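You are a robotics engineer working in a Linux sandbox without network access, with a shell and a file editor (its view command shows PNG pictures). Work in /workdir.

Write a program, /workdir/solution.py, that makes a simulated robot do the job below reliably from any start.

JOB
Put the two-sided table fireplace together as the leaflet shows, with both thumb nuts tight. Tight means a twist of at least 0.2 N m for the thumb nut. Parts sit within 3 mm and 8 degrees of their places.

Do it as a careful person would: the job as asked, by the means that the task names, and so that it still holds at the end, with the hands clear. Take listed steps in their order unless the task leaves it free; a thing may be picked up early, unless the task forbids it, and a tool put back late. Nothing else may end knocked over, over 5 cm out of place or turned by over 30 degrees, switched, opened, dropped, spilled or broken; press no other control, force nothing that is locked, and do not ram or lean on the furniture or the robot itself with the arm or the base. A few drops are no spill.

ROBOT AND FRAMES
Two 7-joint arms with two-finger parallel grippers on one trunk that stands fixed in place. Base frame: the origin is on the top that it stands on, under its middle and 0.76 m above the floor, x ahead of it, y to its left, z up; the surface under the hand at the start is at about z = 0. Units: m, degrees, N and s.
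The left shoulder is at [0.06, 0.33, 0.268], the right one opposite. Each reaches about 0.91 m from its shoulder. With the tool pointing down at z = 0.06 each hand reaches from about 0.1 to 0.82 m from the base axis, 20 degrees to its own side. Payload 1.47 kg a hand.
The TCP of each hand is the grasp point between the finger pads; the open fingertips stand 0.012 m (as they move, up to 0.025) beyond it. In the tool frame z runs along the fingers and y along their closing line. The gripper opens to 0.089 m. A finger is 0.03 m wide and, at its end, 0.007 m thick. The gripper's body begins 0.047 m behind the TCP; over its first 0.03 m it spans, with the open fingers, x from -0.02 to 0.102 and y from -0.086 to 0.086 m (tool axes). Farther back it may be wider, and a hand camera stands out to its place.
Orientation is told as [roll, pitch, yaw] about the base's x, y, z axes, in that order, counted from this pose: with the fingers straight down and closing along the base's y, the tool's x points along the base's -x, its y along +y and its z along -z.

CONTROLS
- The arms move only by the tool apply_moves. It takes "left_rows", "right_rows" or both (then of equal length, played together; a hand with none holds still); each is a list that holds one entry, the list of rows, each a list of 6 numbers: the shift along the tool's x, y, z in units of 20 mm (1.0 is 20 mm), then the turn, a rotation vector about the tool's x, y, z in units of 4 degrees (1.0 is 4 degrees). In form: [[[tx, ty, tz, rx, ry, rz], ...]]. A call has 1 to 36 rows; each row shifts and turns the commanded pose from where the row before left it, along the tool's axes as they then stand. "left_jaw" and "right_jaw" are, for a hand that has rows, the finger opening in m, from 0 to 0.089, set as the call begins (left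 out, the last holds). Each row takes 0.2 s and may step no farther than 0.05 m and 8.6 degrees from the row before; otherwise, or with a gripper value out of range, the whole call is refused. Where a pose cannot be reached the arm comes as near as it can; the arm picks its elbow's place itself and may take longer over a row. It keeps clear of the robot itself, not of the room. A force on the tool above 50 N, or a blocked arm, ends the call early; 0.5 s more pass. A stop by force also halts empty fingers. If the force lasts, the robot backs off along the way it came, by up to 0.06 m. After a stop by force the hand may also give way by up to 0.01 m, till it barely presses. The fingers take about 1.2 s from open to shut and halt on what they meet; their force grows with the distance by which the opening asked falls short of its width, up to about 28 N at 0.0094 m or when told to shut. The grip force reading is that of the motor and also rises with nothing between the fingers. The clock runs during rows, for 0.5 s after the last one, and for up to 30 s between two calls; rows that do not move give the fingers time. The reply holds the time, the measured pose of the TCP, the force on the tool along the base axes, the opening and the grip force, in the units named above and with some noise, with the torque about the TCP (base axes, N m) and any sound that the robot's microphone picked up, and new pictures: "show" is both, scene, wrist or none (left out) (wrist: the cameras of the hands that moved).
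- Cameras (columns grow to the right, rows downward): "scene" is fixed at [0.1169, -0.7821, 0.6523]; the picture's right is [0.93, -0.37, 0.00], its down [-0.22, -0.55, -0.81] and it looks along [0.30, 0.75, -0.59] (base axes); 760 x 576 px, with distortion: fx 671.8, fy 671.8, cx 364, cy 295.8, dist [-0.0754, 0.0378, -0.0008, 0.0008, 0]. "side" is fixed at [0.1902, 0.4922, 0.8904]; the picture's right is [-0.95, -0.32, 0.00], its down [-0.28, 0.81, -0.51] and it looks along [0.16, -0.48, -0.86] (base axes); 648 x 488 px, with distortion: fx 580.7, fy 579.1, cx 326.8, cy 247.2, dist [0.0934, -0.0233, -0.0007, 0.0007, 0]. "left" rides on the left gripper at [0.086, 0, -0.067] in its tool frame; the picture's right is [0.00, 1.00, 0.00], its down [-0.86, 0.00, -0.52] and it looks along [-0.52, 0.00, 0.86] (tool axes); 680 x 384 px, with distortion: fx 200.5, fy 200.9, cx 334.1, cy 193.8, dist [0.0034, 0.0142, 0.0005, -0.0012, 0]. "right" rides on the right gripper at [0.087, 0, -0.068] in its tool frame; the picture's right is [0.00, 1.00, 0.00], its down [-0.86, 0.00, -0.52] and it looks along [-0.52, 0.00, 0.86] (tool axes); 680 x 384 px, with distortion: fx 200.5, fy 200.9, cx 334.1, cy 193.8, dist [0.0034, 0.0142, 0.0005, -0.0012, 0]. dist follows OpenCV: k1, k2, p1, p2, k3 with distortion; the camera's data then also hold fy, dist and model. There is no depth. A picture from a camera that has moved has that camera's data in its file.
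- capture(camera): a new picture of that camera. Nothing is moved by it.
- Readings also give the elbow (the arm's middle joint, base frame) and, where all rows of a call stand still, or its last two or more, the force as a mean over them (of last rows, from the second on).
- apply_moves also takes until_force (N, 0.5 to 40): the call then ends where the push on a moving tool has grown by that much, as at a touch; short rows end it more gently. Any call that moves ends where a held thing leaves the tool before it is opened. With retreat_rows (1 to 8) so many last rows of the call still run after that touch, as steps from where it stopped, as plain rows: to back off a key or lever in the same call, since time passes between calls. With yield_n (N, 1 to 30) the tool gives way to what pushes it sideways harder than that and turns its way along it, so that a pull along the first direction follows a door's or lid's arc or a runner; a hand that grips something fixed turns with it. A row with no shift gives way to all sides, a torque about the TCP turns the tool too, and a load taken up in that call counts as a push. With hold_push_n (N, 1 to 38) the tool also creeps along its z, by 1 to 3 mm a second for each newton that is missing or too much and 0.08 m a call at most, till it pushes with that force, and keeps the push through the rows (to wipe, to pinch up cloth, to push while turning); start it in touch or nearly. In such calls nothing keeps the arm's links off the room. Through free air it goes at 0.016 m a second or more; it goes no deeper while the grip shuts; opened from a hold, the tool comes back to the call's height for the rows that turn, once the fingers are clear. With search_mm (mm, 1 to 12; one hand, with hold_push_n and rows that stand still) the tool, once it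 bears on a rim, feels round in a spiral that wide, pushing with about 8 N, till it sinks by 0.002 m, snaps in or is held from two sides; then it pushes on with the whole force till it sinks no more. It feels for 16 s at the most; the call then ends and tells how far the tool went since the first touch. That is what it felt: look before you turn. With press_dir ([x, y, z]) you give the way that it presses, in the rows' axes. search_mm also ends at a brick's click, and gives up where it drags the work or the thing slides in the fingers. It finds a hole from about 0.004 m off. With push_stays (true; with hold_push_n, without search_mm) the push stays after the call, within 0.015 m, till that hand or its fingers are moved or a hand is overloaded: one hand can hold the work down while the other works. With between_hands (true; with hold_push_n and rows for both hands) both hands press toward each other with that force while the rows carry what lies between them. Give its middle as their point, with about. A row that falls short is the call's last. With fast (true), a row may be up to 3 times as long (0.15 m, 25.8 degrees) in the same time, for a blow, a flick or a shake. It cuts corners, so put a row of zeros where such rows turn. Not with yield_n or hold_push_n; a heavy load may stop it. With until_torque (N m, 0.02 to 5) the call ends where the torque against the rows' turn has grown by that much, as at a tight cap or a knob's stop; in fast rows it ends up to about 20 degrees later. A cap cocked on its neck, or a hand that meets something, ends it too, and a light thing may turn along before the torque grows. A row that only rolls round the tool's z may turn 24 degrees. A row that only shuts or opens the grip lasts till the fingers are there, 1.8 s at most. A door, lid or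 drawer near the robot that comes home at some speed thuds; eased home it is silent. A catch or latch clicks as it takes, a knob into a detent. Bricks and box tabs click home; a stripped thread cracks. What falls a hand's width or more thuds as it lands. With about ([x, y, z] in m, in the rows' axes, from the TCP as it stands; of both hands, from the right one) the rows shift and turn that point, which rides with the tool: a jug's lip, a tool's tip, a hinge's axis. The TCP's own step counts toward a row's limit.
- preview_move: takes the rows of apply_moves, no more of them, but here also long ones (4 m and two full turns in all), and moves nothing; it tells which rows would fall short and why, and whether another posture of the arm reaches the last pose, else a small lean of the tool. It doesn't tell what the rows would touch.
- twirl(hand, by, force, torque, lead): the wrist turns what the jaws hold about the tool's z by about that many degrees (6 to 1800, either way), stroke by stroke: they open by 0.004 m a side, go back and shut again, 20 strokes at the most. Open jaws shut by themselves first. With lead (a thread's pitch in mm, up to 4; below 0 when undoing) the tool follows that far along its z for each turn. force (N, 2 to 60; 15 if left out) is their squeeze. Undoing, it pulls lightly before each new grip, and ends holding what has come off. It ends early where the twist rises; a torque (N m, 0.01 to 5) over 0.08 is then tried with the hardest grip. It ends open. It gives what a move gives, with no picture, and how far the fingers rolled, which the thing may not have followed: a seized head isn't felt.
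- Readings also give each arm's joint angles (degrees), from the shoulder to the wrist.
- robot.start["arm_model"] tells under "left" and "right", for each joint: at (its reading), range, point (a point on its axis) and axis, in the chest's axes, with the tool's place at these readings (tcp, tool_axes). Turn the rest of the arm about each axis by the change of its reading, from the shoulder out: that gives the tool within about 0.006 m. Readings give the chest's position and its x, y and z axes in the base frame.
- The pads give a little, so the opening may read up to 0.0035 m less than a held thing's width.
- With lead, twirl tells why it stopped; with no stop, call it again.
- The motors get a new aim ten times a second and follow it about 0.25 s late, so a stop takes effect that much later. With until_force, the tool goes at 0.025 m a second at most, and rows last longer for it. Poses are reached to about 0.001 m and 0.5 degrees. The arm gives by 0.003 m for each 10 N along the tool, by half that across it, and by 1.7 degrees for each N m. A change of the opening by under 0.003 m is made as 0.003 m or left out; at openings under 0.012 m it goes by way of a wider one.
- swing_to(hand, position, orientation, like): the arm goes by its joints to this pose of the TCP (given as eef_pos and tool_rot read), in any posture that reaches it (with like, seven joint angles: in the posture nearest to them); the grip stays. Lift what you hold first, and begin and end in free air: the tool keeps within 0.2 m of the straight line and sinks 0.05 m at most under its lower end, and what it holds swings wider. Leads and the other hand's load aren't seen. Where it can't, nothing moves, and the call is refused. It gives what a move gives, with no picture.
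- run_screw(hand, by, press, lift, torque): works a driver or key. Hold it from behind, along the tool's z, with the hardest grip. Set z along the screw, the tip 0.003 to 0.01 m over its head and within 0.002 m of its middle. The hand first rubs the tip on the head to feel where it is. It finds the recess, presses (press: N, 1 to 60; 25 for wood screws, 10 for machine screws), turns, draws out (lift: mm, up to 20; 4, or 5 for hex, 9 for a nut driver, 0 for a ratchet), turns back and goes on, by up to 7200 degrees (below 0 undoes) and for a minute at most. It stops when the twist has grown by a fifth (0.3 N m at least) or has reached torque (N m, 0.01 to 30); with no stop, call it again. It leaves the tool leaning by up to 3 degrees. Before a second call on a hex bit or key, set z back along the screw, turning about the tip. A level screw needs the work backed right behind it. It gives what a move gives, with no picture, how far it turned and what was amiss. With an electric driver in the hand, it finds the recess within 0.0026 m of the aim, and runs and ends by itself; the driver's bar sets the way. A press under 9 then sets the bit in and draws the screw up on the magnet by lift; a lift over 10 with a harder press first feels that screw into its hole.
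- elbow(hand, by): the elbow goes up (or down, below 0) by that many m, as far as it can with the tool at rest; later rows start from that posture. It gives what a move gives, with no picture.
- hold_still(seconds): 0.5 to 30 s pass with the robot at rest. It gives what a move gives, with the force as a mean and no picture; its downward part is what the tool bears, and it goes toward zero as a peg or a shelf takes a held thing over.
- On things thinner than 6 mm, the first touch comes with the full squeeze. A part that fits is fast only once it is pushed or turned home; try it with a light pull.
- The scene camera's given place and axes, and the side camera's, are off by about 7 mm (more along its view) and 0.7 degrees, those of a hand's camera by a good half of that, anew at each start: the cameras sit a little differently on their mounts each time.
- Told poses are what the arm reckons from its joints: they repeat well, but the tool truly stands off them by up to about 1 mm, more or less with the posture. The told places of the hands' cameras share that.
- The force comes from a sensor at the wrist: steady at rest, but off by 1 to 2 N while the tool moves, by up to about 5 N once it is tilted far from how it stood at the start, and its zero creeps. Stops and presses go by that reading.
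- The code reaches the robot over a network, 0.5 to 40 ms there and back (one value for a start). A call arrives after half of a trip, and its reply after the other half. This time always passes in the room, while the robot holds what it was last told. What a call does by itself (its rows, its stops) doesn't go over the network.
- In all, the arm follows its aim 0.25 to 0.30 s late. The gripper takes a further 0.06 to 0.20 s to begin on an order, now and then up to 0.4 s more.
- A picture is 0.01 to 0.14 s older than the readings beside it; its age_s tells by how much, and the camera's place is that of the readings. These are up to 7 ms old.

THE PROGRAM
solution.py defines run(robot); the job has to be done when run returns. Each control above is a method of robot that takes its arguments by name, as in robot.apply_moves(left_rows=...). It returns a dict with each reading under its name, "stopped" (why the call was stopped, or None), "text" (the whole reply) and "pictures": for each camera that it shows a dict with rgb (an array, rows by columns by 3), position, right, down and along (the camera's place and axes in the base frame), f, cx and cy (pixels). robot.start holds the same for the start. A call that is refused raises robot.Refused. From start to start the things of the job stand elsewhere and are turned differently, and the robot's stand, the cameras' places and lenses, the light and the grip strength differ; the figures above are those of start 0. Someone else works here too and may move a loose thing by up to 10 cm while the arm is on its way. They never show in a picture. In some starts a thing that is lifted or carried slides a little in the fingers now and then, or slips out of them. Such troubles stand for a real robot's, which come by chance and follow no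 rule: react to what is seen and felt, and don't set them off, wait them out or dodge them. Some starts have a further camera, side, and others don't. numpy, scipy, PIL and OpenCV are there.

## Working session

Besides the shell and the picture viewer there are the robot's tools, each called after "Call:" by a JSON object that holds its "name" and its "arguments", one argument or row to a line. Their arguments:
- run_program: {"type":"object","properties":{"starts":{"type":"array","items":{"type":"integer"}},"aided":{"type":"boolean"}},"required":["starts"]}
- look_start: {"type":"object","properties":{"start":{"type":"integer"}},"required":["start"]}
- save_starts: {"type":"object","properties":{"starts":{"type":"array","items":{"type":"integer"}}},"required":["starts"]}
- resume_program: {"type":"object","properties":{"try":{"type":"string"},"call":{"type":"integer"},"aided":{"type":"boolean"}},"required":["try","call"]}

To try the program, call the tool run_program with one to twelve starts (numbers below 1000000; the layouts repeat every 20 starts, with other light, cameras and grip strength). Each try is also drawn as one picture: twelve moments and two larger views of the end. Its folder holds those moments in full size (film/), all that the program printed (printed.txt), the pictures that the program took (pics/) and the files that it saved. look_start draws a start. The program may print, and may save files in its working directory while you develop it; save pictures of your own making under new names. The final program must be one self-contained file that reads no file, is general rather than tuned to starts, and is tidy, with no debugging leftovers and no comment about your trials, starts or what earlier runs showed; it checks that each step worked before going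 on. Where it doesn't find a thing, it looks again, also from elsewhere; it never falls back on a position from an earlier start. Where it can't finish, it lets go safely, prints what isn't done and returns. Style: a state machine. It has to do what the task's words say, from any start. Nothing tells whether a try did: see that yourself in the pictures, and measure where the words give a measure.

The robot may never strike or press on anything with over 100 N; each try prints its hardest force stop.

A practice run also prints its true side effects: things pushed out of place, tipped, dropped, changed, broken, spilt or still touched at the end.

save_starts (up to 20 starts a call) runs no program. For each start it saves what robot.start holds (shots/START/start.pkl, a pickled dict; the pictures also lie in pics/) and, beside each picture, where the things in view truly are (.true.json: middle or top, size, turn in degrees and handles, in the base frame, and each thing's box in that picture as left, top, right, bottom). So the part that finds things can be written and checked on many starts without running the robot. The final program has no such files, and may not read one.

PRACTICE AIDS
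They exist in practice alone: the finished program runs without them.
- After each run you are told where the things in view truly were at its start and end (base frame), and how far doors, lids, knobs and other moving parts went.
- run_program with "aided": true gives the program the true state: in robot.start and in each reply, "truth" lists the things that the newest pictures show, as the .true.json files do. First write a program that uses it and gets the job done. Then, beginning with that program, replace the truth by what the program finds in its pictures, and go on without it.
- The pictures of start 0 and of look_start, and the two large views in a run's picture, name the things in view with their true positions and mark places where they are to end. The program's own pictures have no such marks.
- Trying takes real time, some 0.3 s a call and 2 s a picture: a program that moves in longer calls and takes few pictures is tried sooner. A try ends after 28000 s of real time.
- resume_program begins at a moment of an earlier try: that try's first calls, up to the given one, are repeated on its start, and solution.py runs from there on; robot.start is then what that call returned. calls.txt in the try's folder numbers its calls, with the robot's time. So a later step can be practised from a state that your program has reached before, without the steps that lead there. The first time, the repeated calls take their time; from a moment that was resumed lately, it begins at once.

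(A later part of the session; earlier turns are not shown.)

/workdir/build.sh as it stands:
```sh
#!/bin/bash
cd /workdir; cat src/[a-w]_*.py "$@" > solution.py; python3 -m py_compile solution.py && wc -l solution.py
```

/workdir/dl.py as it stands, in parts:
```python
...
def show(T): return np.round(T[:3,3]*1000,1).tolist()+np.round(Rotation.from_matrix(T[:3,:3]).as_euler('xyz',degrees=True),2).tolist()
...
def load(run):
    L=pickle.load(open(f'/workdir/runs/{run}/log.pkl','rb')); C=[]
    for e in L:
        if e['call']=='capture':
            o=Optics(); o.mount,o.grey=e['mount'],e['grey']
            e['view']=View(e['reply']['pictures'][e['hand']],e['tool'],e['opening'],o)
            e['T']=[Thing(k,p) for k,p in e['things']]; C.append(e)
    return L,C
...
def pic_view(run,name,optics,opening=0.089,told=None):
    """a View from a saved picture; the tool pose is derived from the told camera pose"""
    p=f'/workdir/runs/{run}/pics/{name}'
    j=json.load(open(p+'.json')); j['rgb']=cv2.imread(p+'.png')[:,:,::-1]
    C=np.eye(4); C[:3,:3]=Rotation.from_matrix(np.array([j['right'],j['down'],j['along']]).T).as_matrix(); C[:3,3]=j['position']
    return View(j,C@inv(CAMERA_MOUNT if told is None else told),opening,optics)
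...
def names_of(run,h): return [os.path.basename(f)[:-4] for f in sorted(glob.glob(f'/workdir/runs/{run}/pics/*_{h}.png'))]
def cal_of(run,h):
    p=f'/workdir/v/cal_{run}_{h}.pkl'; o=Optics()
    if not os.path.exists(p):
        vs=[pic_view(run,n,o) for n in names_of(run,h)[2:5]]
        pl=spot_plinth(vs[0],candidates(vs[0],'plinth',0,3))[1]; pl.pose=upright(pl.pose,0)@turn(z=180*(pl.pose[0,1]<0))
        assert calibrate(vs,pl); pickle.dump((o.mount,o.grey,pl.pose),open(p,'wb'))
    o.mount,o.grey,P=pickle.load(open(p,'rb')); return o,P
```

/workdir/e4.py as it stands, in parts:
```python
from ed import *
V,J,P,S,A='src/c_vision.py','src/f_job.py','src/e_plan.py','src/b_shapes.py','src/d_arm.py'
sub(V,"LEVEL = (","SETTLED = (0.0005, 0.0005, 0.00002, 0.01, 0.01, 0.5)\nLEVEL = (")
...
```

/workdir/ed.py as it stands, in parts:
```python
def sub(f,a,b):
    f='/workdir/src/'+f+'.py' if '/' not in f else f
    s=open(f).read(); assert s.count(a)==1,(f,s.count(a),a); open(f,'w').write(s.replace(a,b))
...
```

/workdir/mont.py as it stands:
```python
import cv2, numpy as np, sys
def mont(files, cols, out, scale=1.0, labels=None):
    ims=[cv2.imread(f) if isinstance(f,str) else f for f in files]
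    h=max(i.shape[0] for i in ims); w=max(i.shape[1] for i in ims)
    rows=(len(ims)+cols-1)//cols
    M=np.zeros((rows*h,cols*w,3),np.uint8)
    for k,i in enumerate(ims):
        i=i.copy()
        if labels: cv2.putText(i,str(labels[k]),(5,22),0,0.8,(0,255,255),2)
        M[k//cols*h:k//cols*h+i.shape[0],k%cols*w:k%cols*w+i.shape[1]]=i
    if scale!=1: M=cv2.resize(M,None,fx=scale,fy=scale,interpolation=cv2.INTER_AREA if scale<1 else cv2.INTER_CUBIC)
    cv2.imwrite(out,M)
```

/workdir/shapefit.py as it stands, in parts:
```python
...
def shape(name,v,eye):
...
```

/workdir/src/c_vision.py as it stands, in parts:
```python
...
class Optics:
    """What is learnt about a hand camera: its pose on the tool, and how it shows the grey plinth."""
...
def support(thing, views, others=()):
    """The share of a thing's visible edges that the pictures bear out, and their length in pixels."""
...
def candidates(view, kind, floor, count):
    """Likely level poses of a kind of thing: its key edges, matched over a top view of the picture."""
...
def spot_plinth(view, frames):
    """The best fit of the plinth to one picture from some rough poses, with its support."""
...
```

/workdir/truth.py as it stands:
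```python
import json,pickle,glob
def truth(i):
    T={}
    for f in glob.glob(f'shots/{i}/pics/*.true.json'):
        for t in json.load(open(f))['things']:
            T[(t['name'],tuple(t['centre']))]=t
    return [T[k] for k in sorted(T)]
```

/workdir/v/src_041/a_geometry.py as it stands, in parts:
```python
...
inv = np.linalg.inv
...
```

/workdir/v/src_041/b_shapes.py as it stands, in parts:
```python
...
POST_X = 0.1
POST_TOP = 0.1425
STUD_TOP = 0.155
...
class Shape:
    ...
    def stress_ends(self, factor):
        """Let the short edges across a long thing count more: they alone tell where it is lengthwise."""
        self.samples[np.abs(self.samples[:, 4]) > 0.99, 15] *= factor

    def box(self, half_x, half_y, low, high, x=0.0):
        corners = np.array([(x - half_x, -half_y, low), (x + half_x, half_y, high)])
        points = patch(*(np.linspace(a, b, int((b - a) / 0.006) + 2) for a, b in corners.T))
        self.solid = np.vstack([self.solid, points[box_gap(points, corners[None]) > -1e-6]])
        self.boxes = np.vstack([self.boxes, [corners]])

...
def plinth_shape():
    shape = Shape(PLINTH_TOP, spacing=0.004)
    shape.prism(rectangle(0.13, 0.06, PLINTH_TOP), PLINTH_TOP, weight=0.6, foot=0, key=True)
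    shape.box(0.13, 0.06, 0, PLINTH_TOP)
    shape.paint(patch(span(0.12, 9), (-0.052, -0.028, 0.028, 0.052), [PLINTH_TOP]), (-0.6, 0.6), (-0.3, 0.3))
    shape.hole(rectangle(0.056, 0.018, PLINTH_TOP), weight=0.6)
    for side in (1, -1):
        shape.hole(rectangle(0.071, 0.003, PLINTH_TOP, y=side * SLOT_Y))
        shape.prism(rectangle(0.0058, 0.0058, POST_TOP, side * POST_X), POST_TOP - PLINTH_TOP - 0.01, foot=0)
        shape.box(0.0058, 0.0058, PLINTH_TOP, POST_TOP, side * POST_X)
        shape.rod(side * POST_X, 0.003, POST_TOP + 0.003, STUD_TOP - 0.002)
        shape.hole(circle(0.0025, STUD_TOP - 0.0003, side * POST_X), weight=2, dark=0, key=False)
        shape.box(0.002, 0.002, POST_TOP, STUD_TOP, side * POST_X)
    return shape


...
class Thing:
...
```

```bash
cd /workdir && cat src/d_arm.py src/e_plan.py src/g_run.py; cat t74.py; cat dl.py
```

```text
# ---------------------------------------------------------------------------------------------
# Moving
# ---------------------------------------------------------------------------------------------

FULL_OPEN = 0.089
UPPER_ARM, FOREARM, WRIST_OFFSET, WRIST_DROP = 0.2977, 0.3512, 0.076, 0.2468


class Trouble(Exception):
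    """A step did not work as planned."""


def hand_down(x, y, z, yaw):
    return pose((x, y, z), (0, 0, yaw)) @ DOWN


class Arm:
    """One arm with its gripper and camera. The aim is the pose that it was last told to take."""

    def __init__(self, robot, name):
        self.robot, self.name = robot, name
        self.side = 1 if name == "left" else -1
        self.reading = robot.start
        self.aim = self.tool
        self.optics = Optics()
        model = robot.start["arm_model"][name]
        chest = np.eye(4)
        chest[:3, :3], chest[:3, 3] = np.transpose(robot.start["chest axes"]), robot.start["chest position"]
        self.rest, self.limits = np.array(model["at"]), np.array(model["range"])
        self.points = apply(chest, model["point"])
        self.axes = unit(np.array(model["axis"]) @ chest[:3, :3].T)
        self.home = np.eye(4)
        self.home[:3, :3], self.home[:3, 3] = np.transpose(model["tool_axes"]), model["tcp"]
        self.home = chest @ self.home

    def read(self, key):
        return np.array(self.reading[f"{self.name}_{key}"])

    @property
    def tool(self):
        turned = Rotation.from_euler("xyz", self.read("tool_rot"), degrees=True)
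        return pose(self.read("eef_pos"), turned.as_rotvec(degrees=True)) @ DOWN

    @property
    def opening(self):
        return float(self.read("grip_width"))

    @property
    def load(self):
        return np.array([self.read("ft_force"), self.read("moment")])

    def forward(self, joints):
        """The tool's pose, and a point on each joint's axis with that axis."""
        frame, points, axes = np.eye(4), [], []
        for point, axis, angle in zip(self.points, self.axes, joints - self.rest):
            points.append(apply(frame, point))
            axes.append(frame[:3, :3] @ axis)
            frame = frame @ pose(point, axis * angle) @ pose(-point)
        return frame @ self.home, np.array(points), np.array(axes)

    def posture(self, tool):
        """The joints that reach a pose with the elbow straight up and room to spare, or None."""
        wrist = tool[:3, 3] - WRIST_DROP * tool[:3, 2] - self.points[0]
        out, up = np.hypot(*wrist[:2]) - WRIST_OFFSET, wrist[2]
        stretch = np.hypot(out, up)
        if out < 0.1 or not 0.13 < stretch < UPPER_ARM + FOREARM - 0.015:
            return None
        slope = np.degrees(np.arctan2(out, up))
        upper = slope - angle_between(UPPER_ARM, stretch, FOREARM)
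        fore = slope + angle_between(FOREARM, stretch, UPPER_ARM)
        bearing = np.degrees(np.arctan2(wrist[1], wrist[0]))
        roll = (self.side * (yaw_of(tool @ DOWN) - bearing)) % 360 - 180
        joints = np.array([-self.side * bearing, upper - 10.2, 0, fore - upper + 23, 0, 167.2 - fore, roll])
        for _ in range(12):
            reached, points, axes = self.forward(joints)
            miss = np.concatenate([tool[:3, 3] - reached[:3, 3], np.radians(rotvec_of(tool @ inv(reached)))])
            if np.abs(miss).max() < 5e-4:
                joints[6] = wrap(joints[6])
                spare = np.minimum(joints - self.limits[:, 0], self.limits[:, 1] - joints)
                return joints if (spare > (5, 5, 5, 2.5, 5, 5, 6)).all() and joints[5] > 8 else None
            change = np.hstack([np.cross(axes, reached[:3, 3] - points), axes]).T * (np.arange(7) != 2)
            joints = joints + np.clip(np.degrees(np.linalg.lstsq(change, miss, rcond=None)[0]), -20, 20)
        return None

    def reaches(self, tool, height):
        """Whether the hand can take a pose, clear of the other arm at rest, and come down to it from a height."""
        tip, wrist, camera = apply(tool, [(0, 0, 0), (0, 0, -WRIST_DROP), (0.1, 0, -0.08)])[:, :2]
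        shoulder = self.points[0, :2] * (1, -1)
        elbow = shoulder + (-0.06, 0.05 * self.side)
        gaps = np.linalg.norm([tip - shoulder, wrist - shoulder, camera - shoulder, wrist - elbow], axis=1)
        if (gaps < (0.2, 0.2, 0.15, 0.215)).any():
            return False
        return self.posture(tool) is not None and self.posture(at_height(tool, height)) is not None

    def call(self, control, **arguments):
        try:
            self.reading = getattr(self.robot, control)(**arguments)
        except self.robot.Refused as refusal:
            raise Trouble(f"the {self.name} arm refused a move: {refusal}") from refusal
        return self.reading.get("stopped")

    def arrived(self, stopped):
        if not stopped and distance(self.tool, self.aim) > 0.004:
            self.call("hold_still", seconds=0.5)
        if stopped or distance(self.tool, self.aim) > 0.004:
            self.aim = self.tool
            raise Trouble(f"the {self.name} hand did not get where it was sent ({stopped})")

    def reckon(self):
        """Count the next move from where the tool is, rather than from where it was sent."""
        self.aim = pose((self.tool - self.aim)[:3, 3]) @ self.aim

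    def swing(self, tool):
        """Go through free air by the joints, ending with the elbow up."""
        joints = self.posture(tool)
        if joints is None:
            raise Trouble(f"a pose is out of the {self.name} arm's reach")
        angles = Rotation.from_matrix((tool @ DOWN)[:3, :3]).as_euler("xyz", degrees=True)
        stopped = self.call("swing_to", hand=self.name, position=tool[:3, 3].tolist(), orientation=angles.tolist(),
                            like=joints.tolist())
        self.aim = tool
        self.arrived(stopped)

    def send(self, goals, step=0.04, jaw=None, still=0, **options):
        """Play straight rows through the goals in one call; returns why it stopped early, or None."""
        rows, start = [], self.aim
        for goal in goals:
            way, spin = goal[:3, 3] - start[:3, 3], rotvec_of(inv(start) @ goal)
            count = int(max(1, np.ceil(np.linalg.norm(way) / step), np.ceil(np.linalg.norm(spin) / 8)))
            for i in range(count):
                axes = (start @ pose(rotvec=spin * i / count))[:3, :3]
                rows.append([*(way @ axes / count / 0.02), *(spin / count / 4)])
            start = goal
        options[f"{self.name}_rows"] = [np.round(rows + [[0] * 6] * still, 6).tolist()]
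        if jaw is not None:
            options[f"{self.name}_jaw"] = float(np.clip(jaw, 0, FULL_OPEN))
        stopped = self.call("apply_moves", **options)
        self.aim = start
        return stopped

    def move(self, *goals, **options):
        self.arrived(self.send(goals, **options))

    def feel(self, goal, force, step=0.004):
        """Move in a straight line until something resists; tells whether it did."""
        turning = np.linalg.norm(rotvec_of(inv(self.aim) @ goal)) > 1
        stopped = self.send([goal], max(step, distance(self.aim, goal) / 35), until_force=force)
        if stopped and "as much as was asked" in stopped:
            self.aim = self.tool if turning else goal
            self.reckon()
            return True
        self.arrived(stopped)
        return False

    def ease(self, goal):
        """Move near other things, slowly enough to stop at an unforeseen touch."""
        if self.feel(goal, 4):
            raise Trouble(f"the {self.name} hand met something on its way")

    def press(self, goal, force, **options):
        """Keep up a downward push while moving."""
        self.send([goal], hold_push_n=force, press_dir=(-self.aim[2, :3]).tolist(), **options)
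        self.aim = self.tool

    def give_way(self, tare):
        """Shift and turn with the sideways load that has grown since the tare."""
        force, moment = (self.load - tare) * (1, 1, 0)
        spin = np.clip(3 * moment, -1, 1) @ self.aim[:3, :3]
        self.move(pose(np.clip(0.00025 * force, -0.001, 0.001)) @ self.aim @ pose(rotvec=spin))

    def grip(self, opening):
        self.move(self.aim, jaw=opening)

    def rise(self, z):
        if self.aim[2, 3] < z - 0.002:
            self.move(at_height(self.aim, z))

    def withdraw(self, z):
        """Feel the way up to a height, slanting to the arm's own side if it falls short; tells whether it is caught."""
        try:
            return self.aim[2, 3] < z - 0.002 and self.feel(at_height(self.aim, z), 12)
        except Trouble:
            if self.reading.get("stopped"):
                raise
            homeward = unit((0.35, 0.2 * self.side, z) - self.aim[:3, 3])
            return self.feel(at_height(pose(0.05 * homeward) @ self.aim, z), 12)

    def travel(self, tool, height):
        """Go up to a safe height, across, and down to a pose."""
        self.rise(height)
        above = at_height(tool, max(height, tool[2, 3]))
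        self.swing(above)
        if above[2, 3] > tool[2, 3]:
            self.ease(tool)

    def look(self):
        """A picture taken at rest."""
        self.call("hold_still", seconds=0.5)
        return View(self.robot.capture(camera=self.name)["pictures"][self.name], self.tool, self.opening, self.optics)


# ---------------------------------------------------------------------------------------------
# The leaflet's steps, and how to take hold of their parts
# ---------------------------------------------------------------------------------------------

Step = namedtuple("Step", "kind final place entry gate")
Grasp = namedtuple("Grasp", "hold take width cost")
Plan = namedtuple("Plan", "arm part grasp opening cost step spin", defaults=(None, 0))
NO_PLAN = Plan(None, None, None, 0, np.inf)
ALONG, ACROSS, ANY = (0, 180), (90, 270), range(0, 360, 20)

# Long parts that go into a slot enter with one corner first; this is their half length.
CORNER_FIRST = {"burner": 0.055, "glass pane": 0.07}


def step(kind, place, entry, gate=None):
    """A part's pose on the plinth, and how far above that it first overlaps and first fits tightly."""
    return Step(kind, True, place, entry - place[2, 3], (gate or entry) - place[2, 3])


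def leaflet():
    steps = [step("burner", shift(z=POCKET_FLOOR), PLINTH_TOP)]
    for level, wood in enumerate(("brown log", "white log")):
        steps.append(step(wood, shift(z=POCKET_FLOOR + BURNER_TOP + level * LOG_HEIGHT), POCKET_FLOOR + PIN_TOP))
    for level, stone in enumerate(("sandstone block", "slate block", "sandstone block")):
        steps += [step(stone, pose((x, 0, PLINTH_TOP + level * BLOCK_HEIGHT), (0, 0, 90)), STUD_TOP, POST_TOP)
                  for x in (POST_X, -POST_X)]
    steps += [step("glass pane", shift(y=y, z=SLOT_FLOOR), PLINTH_TOP) for y in (SLOT_Y, -SLOT_Y)]
    hood = PLINTH_TOP + 3 * BLOCK_HEIGHT
    steps.append(step("hood", shift(z=hood), STUD_TOP))
    return steps + [step("thumb nut", shift(x=x, z=hood + HOOD_PLATE), STUD_TOP) for x in (POST_X, -POST_X)]


def set_down(kind, place):
    """A step that is not in the leaflet: stand a part at a place, a pane in its rack."""
    return Step(kind, False, place, *[RACK_HEIGHT * (kind == "glass pane")] * 2)


def grasps(width, yaws, tips, offset=0.0, tilt=0, roll=0, cost=0):
    """Tool poses in a part's frame, by the fingertips' height and offset and the hand's tilt.

    A roll leans the hand sideways for the taking alone: the squeeze then sets the part square to the pads.
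    """
    hand = DOWN @ shift(z=-tip_depth(width))
    spots = [turn(z=yaw) @ pose((offset, 0, tips), (0, tilt, 0)) for yaw in yaws]
    return [Grasp(spot @ hand, spot @ turn(x=roll) @ hand, width, cost) for spot in spots]


def shifted(width, yaws, tips, *offsets):
    """Further grasps, for a part that stands in a tight spot."""
    return [grasp for offset in offsets for grasp in grasps(width, yaws, tips, offset, cost=7)]


def leaning(width, yaws, tips, *offsets):
    """Grasps that only serve to move a part from where an upright hand cannot get at it."""
    result = []
    for offset, tilt, roll in itertools.product(offsets, (0, 15, -15, -23, -31), (0, 8, -8)):
        result += grasps(width, yaws, tips + 0.0001 * abs(tilt), offset, tilt, roll, abs(tilt) / 8 + abs(roll) / 2)
    return result


def astride(width, tips):
    """Grasps by the ends with the hand tilted, to tilt it the other way."""
    return [grasp for tilt in (29, -29, 20, -20)
            for grasp in grasps(width, ACROSS, tips, 0, tilt, cost=29 - abs(tilt))]


BLOCK_GRASPS = (grasps(0.04, ALONG, 0.018) + grasps(0.04, ALONG, 0.018, 0.012, cost=1)
                + grasps(0.04, ALONG, 0.014, 0.018, 17, cost=2) + grasps(0.056, ACROSS, 0.018, cost=1)
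                + grasps(0.056, ACROSS, 0.018, 0.008, cost=2) + grasps(0.056, ACROSS, 0.014, 0.016, 18, cost=5)
                + shifted(0.04, ALONG, 0.018, -0.012, 0.02, -0.02) + shifted(0.056, ACROSS, 0.018, -0.012))
LOG_GRASPS = (grasps(0.02, ALONG, 0.005, 0.024) + grasps(0.02, ALONG, 0.006, 0.012, 8, cost=1)
              + grasps(0.02, ALONG, 0.006, -0.016, 6, cost=2) + shifted(0.02, ALONG, 0.005, 0, -0.024, 0.034, -0.034))
GRASPS = {
    "burner": grasps(0.034, ALONG, 0.02, 0.024) + shifted(0.034, ALONG, 0.02, 0, -0.024, 0.036, -0.036),
    "brown log": LOG_GRASPS,
    "white log": LOG_GRASPS + grasps(0.076, ACROSS, 0.005, cost=8),
    "sandstone block": BLOCK_GRASPS,
    "slate block": BLOCK_GRASPS,
    "glass pane": (grasps(0.006, ALONG, PANE_HEIGHT - 0.014)
                   + shifted(0.006, ALONG, PANE_HEIGHT - 0.007, 0, 0.025, -0.025)),
    "hood": grasps(0.036, ACROSS, 0.032) + grasps(0.036, ALONG, 0.032, cost=2),
    "thumb nut": [grasp for tilt in (0, 6, -6, 11, -11)
                  for grasp in grasps(0.026, ANY, 0.006, 0, tilt, cost=abs(tilt) / 2)],
}
BLOCK_RELAY_GRASPS = leaning(0.04, ALONG, 0.017, 0) + leaning(0.056, ACROSS, 0.017, 0)
RELAY_GRASPS = {
    "burner": leaning(0.034, ALONG, 0.018, 0, 0.025, -0.025),
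    "brown log": leaning(0.02, ALONG, 0.006, 0, 0.025, -0.025),
    "white log": leaning(0.02, ALONG, 0.006, 0, 0.02, -0.02) + leaning(0.076, ACROSS, 0.006, 0),
    "sandstone block": BLOCK_RELAY_GRASPS,
    "slate block": BLOCK_RELAY_GRASPS,
    "hood": leaning(0.036, ALONG + ACROSS, 0.033, 0),
    "thumb nut": leaning(0.026, range(0, 360, 30), 0.006, 0),
}


def add_rightings():
    """Enter the grasps for fallen parts; returns how far to turn each back, so that it then drops toward upright."""
    angles = {}
    for log, (lie, angle, width, tips) in itertools.product(LOGS, LOG_LIES):
        kind = f"{log} on its {lie}"
        angles[kind], GRASPS[kind] = angle, grasps(width, ALONG, tips) + shifted(width, ALONG, tips, 0.02, -0.02)
        RELAY_GRASPS[kind] = leaning(width, ALONG, tips, 0, 0.02, -0.02)
    for block, (lie, angle, width, tips) in itertools.product(BLOCKS, BLOCK_LIES):
        kind = f"{block} on its {lie}"
        angles[kind], GRASPS[kind] = angle, astride(width, tips)
        RELAY_GRASPS[kind] = leaning(width, ACROSS, tips, 0) + leaning(BLOCK_HEIGHT, ALONG, tips, 0)
    return angles


LOG_LIES = ("side", 30, 0.018, 0.009), ("slant", 24, 0.021, 0.0075)
BLOCK_LIES = ("side", 58, 0.056, 0.018), ("end", 58, 0.04, 0.03)
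RIGHTING = add_rightings()
RELAY_COST = 8
RELEASE_GAP = 0.008


def clearance(tool, opening, points):
    """The least distance from the hand to some points as it comes straight down to a pose, up to a centimetre."""
    boxes, least = hand_boxes(opening), 0.01
    boxes = np.where((boxes[:, 1, 2] < -0.02)[:, None, None], boxes + np.outer((-0.004, 0.004), Y), boxes)
    bounds = np.array([[boxes[:, 0].min(0), boxes[:, 1].max(0)]])
    for height in np.arange(0, 0.16, 0.03):
        local = apply(inv(shift(z=height) @ tool), points)
        near = local[((local > bounds[0, 0] - least) & (local < bounds[0, 1] + least)).all(1)]
        if len(near):
            least = min(least, box_gap(near, boxes).min())
    return least


def tightness(gap):
    return np.inf if gap < 0.0005 else 40 * max(0.0, 1 - gap / 0.005) ** 2


def ceiling_of(things):
    """A height that is clear of some things."""
    return max(thing.solid[:, 2].max() for thing in things) + 0.025


def takings(arms, parts, choices, things):
    """Every workable way to take one of the parts, with its cost. The plinth is the first thing."""
    middle, ceiling = things[0].pose[:3, 3], ceiling_of(things)
    for part in parts:
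        around = np.vstack([thing.solid for thing in things if thing is not part])
        for arm, grasp in itertools.product(arms, choices):
            tool = upright(part.pose) @ grasp.take
            if not arm.reaches(tool, ceiling + grasp.hold[2, 3]):
                continue
            tight, gap = min((tightness(min(clearance(tool, grasp.width + gap, around), gap / 2)), gap)
                             for gap in (0.008, 0.012, 0.016))
            outward = tool[:3, 0] @ unit(tool[:3, 3] - middle)
            across = arm.side * (tool[1, 3] - middle[1]) < 0
            if tight < np.inf:
                yield Plan(arm, part, grasp, grasp.width + gap, grasp.cost + tight + 2 * max(outward, 0) + 3 * across)


def cheapest(*plans):
    return min(plans, key=lambda plan: plan.cost)


def bring(options, step, target, things):
    """Of some ways to take a part, the one that best brings it to a step's target."""
    everything, ceiling = np.vstack([thing.solid for thing in things]), ceiling_of(things)
    best = NO_PLAN
    for plan in sorted(options, key=lambda option: option.cost):
        arm, part, grasp = plan[:3]
        roll = 0 if part.shape.period else -100
        for spin in range(0, 360, part.shape.period or 40) if plan.cost < best.cost else ():
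            tool = target @ turn(z=spin) @ grasp.hold
            if lean_of(tool @ DOWN) < 39 and arm.reaches(tool, ceiling + grasp.hold[2, 3]):
                cost = plan.cost + tightness(clearance(tool, grasp.width + RELEASE_GAP, everything))
                cost += abs(arm.posture(tool)[6] - roll) / 180
                best = cheapest(best, plan._replace(cost=cost, step=step, spin=spin))
    return best


def likeliest(misses, lengthwise):
    """The sideways offset that most likely lets a part in, given where it was stopped and how a bevel pushed it."""
    scale = np.array([lengthwise, 1, 0])
    spots = patch(span(0.005 * lengthwise, 1 + 50 * lengthwise), span(0.005, 51), [0])
    belief = (1 + (spots ** 2).sum(1) / 0.0013 ** 2) ** -2
    for spot, push in misses:
        away = (spots - spot) * scale
        belief *= 1 - 0.8 * np.exp(-(away ** 2).sum(1) / 0.0006 ** 2)
        if np.linalg.norm(push * scale) > 0.7:
            belief *= 0.05 + 1 / (1 + np.exp(-np.clip(away @ push / 0.0003, -20, 20)))
    return spots[cv2.GaussianBlur(belief.reshape(-1, 51), (0, 0), 1.5).argmax()]


def run(robot):
    Job(robot).run()
from dl import *
if len(sys.argv)>1: SHAPES['plinth'].stress_ends(float(sys.argv[1]))
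L,C=load('036_start29'); A=[e for e in C if e['state']=='align']; cases=[]
for a,b in zip(A[::2],A[1::2]):
    if distance(at_height(b['tool'],0),b['T'][0].pose)>.125: continue
    held=min((t for t in b['T'][1+a['step']:] if t.kind==a['part']),key=lambda t:distance(t.pose,b['tool']))
    cases.append((f"29/{a['n']}",a['step'],b['T'][0].pose,[a['view'],b['view']],b['hold'],[t for t in b['T'][1+a['step']:] if t is not held]))
for run,h,st,n,g in (('041_start43','left',0,(64,69),GRASPS['burner'][1]),('041_start43','left',1,(101,105),LOG_GRASPS[1]),('041_start43','right',1,(312,316),LOG_GRASPS[0]),('041_start44','right',6,(304,357),BLOCK_GRASPS[0]),('041_start41','right',13,(596,600),GRASPS['thumb nut'][0])):
    o,P=cal_of(run,h); cases.append((run[-2:]+f'/{n[0]}',st,P,[pic_view(run,f'{i:03d}_{h}',o,g.width) for i in n],g.hold,[]))
for name,st,P,vs,hold,loose in cases:
    out=[];t0=time.time(); S=leaflet(); H=[fit_held(S[st].kind,v,hold)[1] for v in vs]; t0=time.time()
    for d in ((0,0),(.0045,.0025),(-.010,-.002),(.02,0)):
        j=Job.__new__(Job); j.plinth=Thing('plinth',P@shift(*d)); j.steps=S; j.placed=[Thing(s.kind,j.plinth.pose@s.place) for s in S[:st]]
        part=Thing(S[st].kind,H[0]); j.loose=loose+[part]; j.plan=Plan(None,part,None,0,0,S[st],0)
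        j.see_assembly(vs[0]); j.see_plinth(vs[:1]); a=(inv(P)@j.plinth.pose)[0,3]*1000
        part.pose=H[1]; j.see_plinth(vs); out.append('%5.1f >%5.1f %4.1f'%(a,*(inv(P)@j.plinth.pose)[:2,3]*1000))
    print(name.ljust(7),S[st].kind[:6].ljust(6),' | '.join(out),round(support(j.plinth,vs,j.scenery)[0],2),round((time.time()-t0)/4,1))
"""dev: load src + overlay helpers"""
import glob,pickle,time,json,sys
for _f in sorted(glob.glob('/workdir/src/[a-w]_*.py')): exec(compile(open(_f).read(),_f,'exec'))
from mont import mont
np.set_printoptions(precision=2,suppress=True,linewidth=200)
def tool_of(r,h):
    T=np.eye(4);T[:3,:3]=Rotation.from_euler('xyz',r[h+'_tool_rot'],degrees=True).as_matrix();T=T@DOWN;T[:3,3]=r[h+'_eef_pos'];return T
def view_of(r,h,mount): return View(r['pictures'][h],tool_of(r,h),r[h+'_grip_width'],mount)
def draw(view,things,k=2,others=None,crop=None,gain=1.0):
    im=cv2.resize(np.clip(view.rgb[:,:,::-1]*gain,0,255).astype('u1'),None,fx=k,fy=k,interpolation=cv2.INTER_CUBIC);px=[]
    for t in things:
        m=view.match(t,things if others is None else others,1.5);ok=m.found*np.exp(-(view.misses(t,m)/1.2)**2)
        for u,o in zip(view.project(apply(t.pose,m.point)),ok):
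            px.append(u);cv2.circle(im,tuple(int(x) for x in np.round(((u+.5)*k-.5)*8)),8,(0,255,0) if o>.4 else (0,0,255),-1,cv2.LINE_AA,3)
    if crop and px:
        c=np.clip(((np.min(px,0)+np.max(px,0))/2*k).astype(int),crop//2,np.array(im.shape[1::-1])-crop//2);im=im[c[1]-crop//2:c[1]+crop//2,c[0]-crop//2:c[0]+crop//2]
    return im
def show(T): return np.round(T[:3,3]*1000,1).tolist()+np.round(Rotation.from_matrix(T[:3,:3]).as_euler('xyz',degrees=True),2).tolist()
NAMES={'fireplace plinth':'plinth','fireplace hood':'hood'}
def true_things(T):
    out=[]
    for t in T:
        k=NAMES.get(t['name'],t['name'])
        if k in SHAPES: out.append(Thing(k,pose((*t['centre'][:2],t['foot_top_z'][0]),(0,0,t['yaw']+90*('block' in k)))))
    return out
def load(run):
    L=pickle.load(open(f'/workdir/runs/{run}/log.pkl','rb')); C=[]
    for e in L:
        if e['call']=='capture':
            o=Optics(); o.mount,o.grey=e['mount'],e['grey']
            e['view']=View(e['reply']['pictures'][e['hand']],e['tool'],e['opening'],o)
            e['T']=[Thing(k,p) for k,p in e['things']]; C.append(e)
    return L,C
def zoom(view,things,others,box,k=4,gain=1.3):
    im=draw(view,things,k,others,None,gain); return im[box[1]*k:box[3]*k,box[0]*k:box[2]*k]
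def pic_view(run,name,optics,opening=0.089,told=None):
    """a View from a saved picture; the tool pose is derived from the told camera pose"""
    p=f'/workdir/runs/{run}/pics/{name}'
    j=json.load(open(p+'.json')); j['rgb']=cv2.imread(p+'.png')[:,:,::-1]
    C=np.eye(4); C[:3,:3]=Rotation.from_matrix(np.array([j['right'],j['down'],j['along']]).T).as_matrix(); C[:3,3]=j['position']
    return View(j,C@inv(CAMERA_MOUNT if told is None else told),opening,optics)
import os
def names_of(run,h): return [os.path.basename(f)[:-4] for f in sorted(glob.glob(f'/workdir/runs/{run}/pics/*_{h}.png'))]
def cal_of(run,h):
    p=f'/workdir/v/cal_{run}_{h}.pkl'; o=Optics()
    if not os.path.exists(p):
        vs=[pic_view(run,n,o) for n in names_of(run,h)[2:5]]
        pl=spot_plinth(vs[0],candidates(vs[0],'plinth',0,3))[1]; pl.pose=upright(pl.pose,0)@turn(z=180*(pl.pose[0,1]<0))
        assert calibrate(vs,pl); pickle.dump((o.mount,o.grey,pl.pose),open(p,'wb'))
    o.mount,o.grey,P=pickle.load(open(p,'rb')); return o,P
```

```bash
cd /workdir && python - <<'E'
from ed import *
sub('src/b_shapes.py',"""        shape.box(0.002, 0.002, POST_TOP, STUD_TOP, side * POST_X)
    return shape""","""        shape.box(0.002, 0.002, POST_TOP, STUD_TOP, side * POST_X)
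    shape.stress_ends(3)
    return shape""")
E
mkdir -p v/oldcal && mv v/cal_*.pkl v/oldcal/; ls v/oldcal runs; cat ed.py; cat t7.py; cat t68.py
```

```text
runs:
002_start0
003_start0
004_start1
004_start10
004_start11
004_start12
004_start17
004_start5
005_start0
006_start0
007_start0
008_start10
008_start3
009_start0
010_start0
011_start0
012_start0
013_start11
013_start12
013_start3
013_start5
014_start12
014_start2
014_start4
014_start6
014_start7
014_start8
015_start4
016_start1
016_start2
016_start20
016_start8
017_start13
017_start14
017_start15
017_start2
017_start9
018_start13
019_start13
019_start16
019_start18
019_start19
019_start24
019_start27
020_start18
021_start13
022_start19
023_start19
024_start1
025_start1
026_start1
027_start21
027_start23
027_start30
027_start31
027_start37
027_start40
028_start23
029_start30
030_start23
031_start23
032_start23
033_start22
033_start25
033_start26
033_start28
033_start29
033_start32
034_start29
035_start32
036_start29
037_start29
038_start32
039_start33
039_start34
039_start35
039_start36
039_start38
040_start34
041_start39
041_start41
041_start42
041_start43
041_start44

v/oldcal:
cal_039_start35_left.pkl
cal_039_start35_right.pkl
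cal_039_start36_left.pkl
cal_039_start36_right.pkl
cal_039_start38_left.pkl
cal_039_start38_right.pkl
cal_041_start39_left.pkl
cal_041_start39_right.pkl
cal_041_start41_left.pkl
cal_041_start41_right.pkl
cal_041_start42_left.pkl
cal_041_start42_right.pkl
cal_041_start43_left.pkl
cal_041_start43_right.pkl
cal_041_start44_left.pkl
cal_041_start44_right.pkl
def sub(f,a,b):
    f='/workdir/src/'+f+'.py' if '/' not in f else f
    s=open(f).read(); assert s.count(a)==1,(f,s.count(a),a); open(f,'w').write(s.replace(a,b))
def between(f,a,b,new):
    f='/workdir/src/'+f+'.py'; s=open(f).read(); i=s.index(a); j=s.index(b,i); open(f,'w').write(s[:i]+new+s[j:])
# planner Monte Carlo: t7.py seed first last ; one random part is moved just before its step
exec(open('dl.py').read())
from truth import truth
PL=pickle.load(open('v/plinths.pkl','rb')); rng=np.random.default_rng(int(sys.argv[1])); MOVE=int(sys.argv[1])>0
class R: pass
for s in range(int(sys.argv[2]),int(sys.argv[3])):
    R.start=pickle.load(open(f'shots/{s}/start.pkl','rb')); j=Job(R); j.plinth=Thing('plinth',PL[s]); t0=time.time()
    j.loose=[t for t in true_things(truth(s)) if t.kind!='plinth']; j.racks=[Thing('rack',t.pose) for t in j.loose if t.kind=='glass pane']
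    trays=[t for t in truth(s) if 'tray' in t['name']]; line=f'{s}: '; moved=set()
    for it in range(30):
        if len(j.placed)==14: break
        try:
            j.choose(); p=j.plan.part
            if MOVE and p.kind!='glass pane' and len(j.placed) not in moved:
                moved.add(len(j.placed)); old=p.pose
                for _ in range(200):
                    a=rng.uniform(0,6.28); q=Thing(p.kind,pose(rng.uniform(.03,.1)*np.array([np.cos(a),np.sin(a),0]))@old@turn(z=rng.uniform(-10,10)))
                    ok=any((np.abs(q.solid[:,:2]-t['centre'][:2])<(.155,.1)).all() for t in trays) or not trays
                    if ok and all(min(q.gap(o),o.gap(q))>.006 for o in j.things if o is not p): p.pose=q.pose; break
                j.choose()
        except Trouble as e:
            st=j.steps[len(j.placed)]; line+=f'NONE({st.kind} {[show(t.pose)[:2] for t in j.loose if t.kind==st.kind]}) '; j.plan=Plan(j.arms[0],[t for t in j.loose if t.kind==st.kind][0],None,0,0,st)
        pl=j.plan; j.vacated.insert(0,Thing(pl.part.kind,upright(pl.part.pose))); pl.part.pose=j.seat
        if pl.grasp: line+=f"{pl.arm.name[0]}{pl.cost:.0f}{'' if j.step.final else '[R '+pl.part.kind[:5]+' t%d'%lean_of(pl.grasp.take@DOWN)+']'} "
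        if j.step.final: j.loose.remove(pl.part); j.placed.append(pl.part)
    print(line,round(time.time()-t0),flush=True)
from dl import *
m=[]
for i in range(14): s=likeliest(m,False); m.append((s,np.zeros(3)))
print([round(x[0][1]*1000,1) for x in m])
m=[]
for i in range(14): s=likeliest(m,True); m.append((s,np.zeros(3)))
print([(x[0][:2]*1000).round(1).tolist() for x in m])
L,C=load('036_start29')
for e in C:
    if e['state']=='align':
        t=time.time(); mk,f=fit_held(e['part'],e['view'],e['hold']); print(e['n'],e['part'],round(mk,2),show(inv(e['view'].tool@inv(e['grasp']))@f),round(time.time()-t,1))
```

```bash
cd /workdir && cat > t75.py <<'E'
from dl import *
for run in sys.argv[1:]:
    for h in ('left','right'):
        try:
            o=Optics(); ns=names_of(run,h)
            v0=pic_view(run,ns[1],o); m0=spot_plinth(v0,candidates(v0,'plinth',0,3))[0]
            o,P=cal_of(run,h)
            vs=[pic_view(run,n,o) for n in ns[2:5]]
            s=[round(support(Thing('plinth',P),[v])[0],2) for v in vs]
            p=f'v/oldcal/cal_{run}_{h}.pkl'; d=''
            if os.path.exists(p):
                m,g,Q=pickle.load(open(p,'rb')); d=(show(inv(m)@o.mount),show(inv(Q)@P))
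            print(run,h,round(m0,2),[float(x) for x in s],d,flush=True)
        except Exception as e: print(run,h,'FAIL',repr(e))
E
(timeout 560 python t75.py 041_start39 041_start41 041_start42 041_start43 041_start44 039_start35 039_start36 039_start38 039_start33 039_start34 > v/t75.txt 2>&1 &) ; timeout 560 python t7.py 0 0 20 > v/t7_1.txt 2>&1; cat v/t75.txt; paste -d'\n' v/t7_0.txt v/t7_1.txt
```

```text
041_start39 left 0.76 [0.8, 0.76, 0.85] ([0.1, 0.0, -0.0, 0.02, -0.05, 0.02], [0.1, 0.0, 0.0, 0.0, 0.0, -0.01])
041_start39 right 0.75 [0.73, 0.81, 0.72] ([-0.0, 0.0, -0.0, 0.02, 0.02, -0.01], [-0.0, -0.0, 0.0, 0.0, 0.0, 0.0])
041_start41 left 0.76 [0.67, 0.75, 0.72] ([-0.0, 0.1, -0.1, 0.07, 0.01, -0.01], [0.1, -0.1, 0.0, 0.0, 0.0, 0.02])
041_start41 right 0.77 [0.77, 0.78, 0.76] ([-0.2, 0.1, 0.0, 0.05, 0.09, -0.04], [0.0, 0.0, 0.0, 0.0, 0.0, 0.06])
041_start42 left 0.81 [0.81, 0.85, 0.73] ([0.1, 0.0, -0.0, 0.01, -0.03, 0.02], [0.0, 0.0, 0.0, 0.0, 0.0, -0.02])
041_start42 right 0.78 [0.81, 0.8, 0.73] ([-0.0, 0.1, -0.0, 0.03, 0.02, -0.01], [-0.0, -0.0, 0.0, 0.0, 0.0, 0.02])
041_start43 left 0.78 [0.76, 0.79, 0.8] ([0.1, 0.1, -0.0, 0.07, -0.06, 0.02], [0.1, 0.1, 0.0, 0.0, 0.0, -0.06])
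041_start43 right 0.78 [0.77, 0.82, 0.75] ([-0.2, 0.0, -0.0, 0.02, 0.07, -0.03], [0.0, 0.1, 0.0, 0.0, 0.0, 0.04])
041_start44 left 0.77 [0.74, 0.79, 0.82] ([0.1, 0.1, -0.0, 0.04, -0.05, 0.02], [0.0, 0.0, 0.0, 0.0, 0.0, -0.03])
041_start44 right 0.77 [0.8, 0.82, 0.82] ([-0.1, 0.0, -0.0, 0.02, 0.02, -0.01], [0.0, 0.0, 0.0, 0.0, 0.0, 0.01])
039_start35 left 0.77 [0.72, 0.79, 0.68] ([0.2, 0.1, -0.0, 0.06, -0.08, 0.03], [0.1, 0.1, 0.0, 0.0, 0.0, -0.05])
039_start35 right 0.76 [0.76, 0.8, 0.77] ([-0.1, 0.0, -0.0, 0.01, 0.04, -0.02], [-0.0, 0.0, 0.0, 0.0, 0.0, 0.02])
039_start36 left 0.85 [0.7, 0.76, 0.65] ([0.0, 0.1, -0.0, 0.04, -0.01, 0.01], [0.1, 0.0, 0.0, 0.0, 0.0, -0.02])
039_start36 right 0.83 [0.78, 0.82, 0.79] ([-0.1, 0.0, -0.0, 0.0, 0.03, -0.01], [-0.0, -0.0, 0.0, 0.0, 0.0, 0.02])
039_start38 left 0.8 [0.76, 0.8, 0.84] ([0.1, 0.0, -0.0, 0.02, -0.06, 0.03], [0.0, 0.0, 0.0, 0.0, 0.0, -0.05])
039_start38 right 0.8 [0.63, 0.8, 0.64] ([-0.2, 0.1, -0.0, 0.04, 0.06, -0.03], [-0.0, 0.1, 0.0, 0.0, 0.0, 0.04])
039_start33 left 0.77 [0.73, 0.82, 0.78] 
039_start33 right 0.82 [0.84, 0.83, 0.77] 
039_start34 left 0.73 [0.74, 0.78, 0.78] 
0: l2 l0 r0 l8 l2 l0 l0 l0 r3 r0 r0 r0 r0 r38[R thumb t30] r0  15
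0: l2 l0 r0 l8 l2 l0 l0 l0 r3 r0 r0 r0 r0 r38[R thumb t30] r0  24
1: l2 l0 r10[R white t14] l0 l2 l2 l0 l0 l0 l4 r1 r1 r0 r0 r2  5
1: l2 l0 r10[R white t14] l0 l2 l2 l0 l0 l0 l4 r1 r1 r0 r0 l3  8
2: l6 l0 r4 l2 l3 l0 r3 l0 l11[R sands t14] l0 r0 r0 r0 r0 r10[R thumb t14] r0  7
2: l6 l0 r4 l2 l3 l0 r3 l0 l11[R sands t14] l0 r0 r0 r0 r0 r10[R thumb t14] r0  11
3: l2 l0 r1 l2 l2 l0 l0 l0 l0 r1 r1 r0 r0 r0  6
3: l2 l0 r1 l2 l2 l0 l0 l0 l0 r1 r1 r0 r0 r0  8
4: l4 l0 r1 l2 l2 l0 r3 l0 l11[R sands t14] l0 r0 r0 r0 r0 r10[R thumb t14] r0  7
4: l4 l0 r1 l2 l2 l0 r3 l0 l11[R sands t14] l0 r0 r0 r0 r0 r10[R thumb t14] r0  11
5: l0 l0 r1 l2 l4 l0 l0 l0 l4 r1 r1 r0 r0 r2  5
5: l0 l0 r1 l2 l4 l0 l0 l0 l4 r1 r1 r0 r0 r3  6
6: l0 l0 r0 l2 l2 l0 r3 l0 l11[R sands t14] l0 r0 r0 r0 r0 r0  6
6: l0 l0 r0 l2 l2 l0 r3 l0 l11[R sands t14] l0 r0 r0 r0 r0 r0  9
7: l2 l0 r1 l2 l2 l0 l0 l0 l11[R sands t14] l0 r0 r0 r0 r0 r10[R thumb t14] r0  8
7: l2 l0 r1 l2 l2 l0 l0 l0 l11[R sands t14] l0 r0 r0 r0 r0 r10[R thumb t14] r0  12
8: l0 l0 r1 l2 l2 l0 l0 l0 l0 r1 r1 r0 r0 r2  5
8: l0 l0 r1 l2 l2 l0 l0 l0 l0 r1 r1 r0 r0 r3  7
9: l2 l0 r1 l2 l2 l2 r3 l0 l11[R sands t14] l0 r0 r0 r0 r0 r10[R thumb t14] r0  8
9: l2 l0 r1 l2 l2 l2 r3 l0 l11[R sands t14] l0 r0 r0 r0 r0 r10[R thumb t14] r0  11
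10: l0 l0 r0 l2 l2 l0 r3 l0 l1 r0 r0 r0 r0 r0  6
10: l0 l0 r0 l2 l2 l0 r3 l0 l1 r0 r0 r0 r0 r0  9
11: l0 l0 l3 l2 l2 l0 l0 l0 l3 r1 r1 r0 r0 r2  5
11: l0 l0 l3 l2 l2 l0 l0 l0 l3 r1 r1 r0 r0 r3  6
12: l2 l0 r8 l2 l2 l0 l0 l0 l0 r1 r1 r0 r0 r2  5
12: l2 l0 r8 l2 l2 l0 l0 l0 l0 r1 r1 r0 r0 r3  7
13: l2 l0 r1 l2 l2 l2 r3 l0 l11[R sands t14] l0 r0 r0 r0 r0 r10[R thumb t14] r0  8
13: l2 l0 r1 l2 l2 l2 r3 l0 l11[R sands t14] l0 r0 r0 r0 r0 r10[R thumb t14] r0  11
14: l2 l0 r0 l2 l2 l0 l0 l0 r3 r0 r1 r0 r0 r0  6
14: l2 l0 r0 l2 l2 l0 l0 l0 r3 r0 r1 r0 r0 r0  8
15: l0 l0 r1 l3 l4 l2 r3 l0 l11[R sands t14] l0 r0 r0 r0 r0 r10[R thumb t14] r0  8
15: l0 l0 r1 l3 l4 l2 r3 l0 l11[R sands t14] l0 r0 r0 r0 r0 r10[R thumb t14] r0  11
16: l2 l0 r0 l2 l2 l0 l0 l0 l1 r0 r0 r0 r0 r2  6
16: l2 l0 r0 l2 l2 l0 l0 l0 l1 r0 r0 r0 r0 l3  8
17: l2 l0 r1 l2 l4 l4 r5 l0 l11[R sands t22] l0 r0 r0 r0 r0 r10[R thumb t14] r0  7
17: l2 l0 r1 l2 l4 l4 r5 l0 l11[R sands t22] l0 r0 r0 r0 r0 r10[R thumb t14] r0  11
18: l2 l0 r1 l2 l2 l0 l1 l0 l0 r1 r1 r0 r0 r2  5
18: l2 l0 r1 l2 l2 l0 l1 l0 l0 r1 r1 r0 r0 r3  7
19: l2 l0 r1 l2 l2 l0 r3 l0 l11[R sands t14] l0 r0 r0 r0 r0 r10[R thumb t14] r0  7
19: l2 l0 r1 l2 l2 l0 r3 l0 l11[R sands t14] l0 r0 r0 r0 r0 r10[R thumb t14] r0  11
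```

```bash
cd /workdir && ./build.sh && awk 'length>120' solution.py && python -c "import solution" && cp solution.py v/final_042.py && rm -rf v/src_042 && cp -r src v/src_042; pkill -f t75.py
```

```text
1803 solution.py
```

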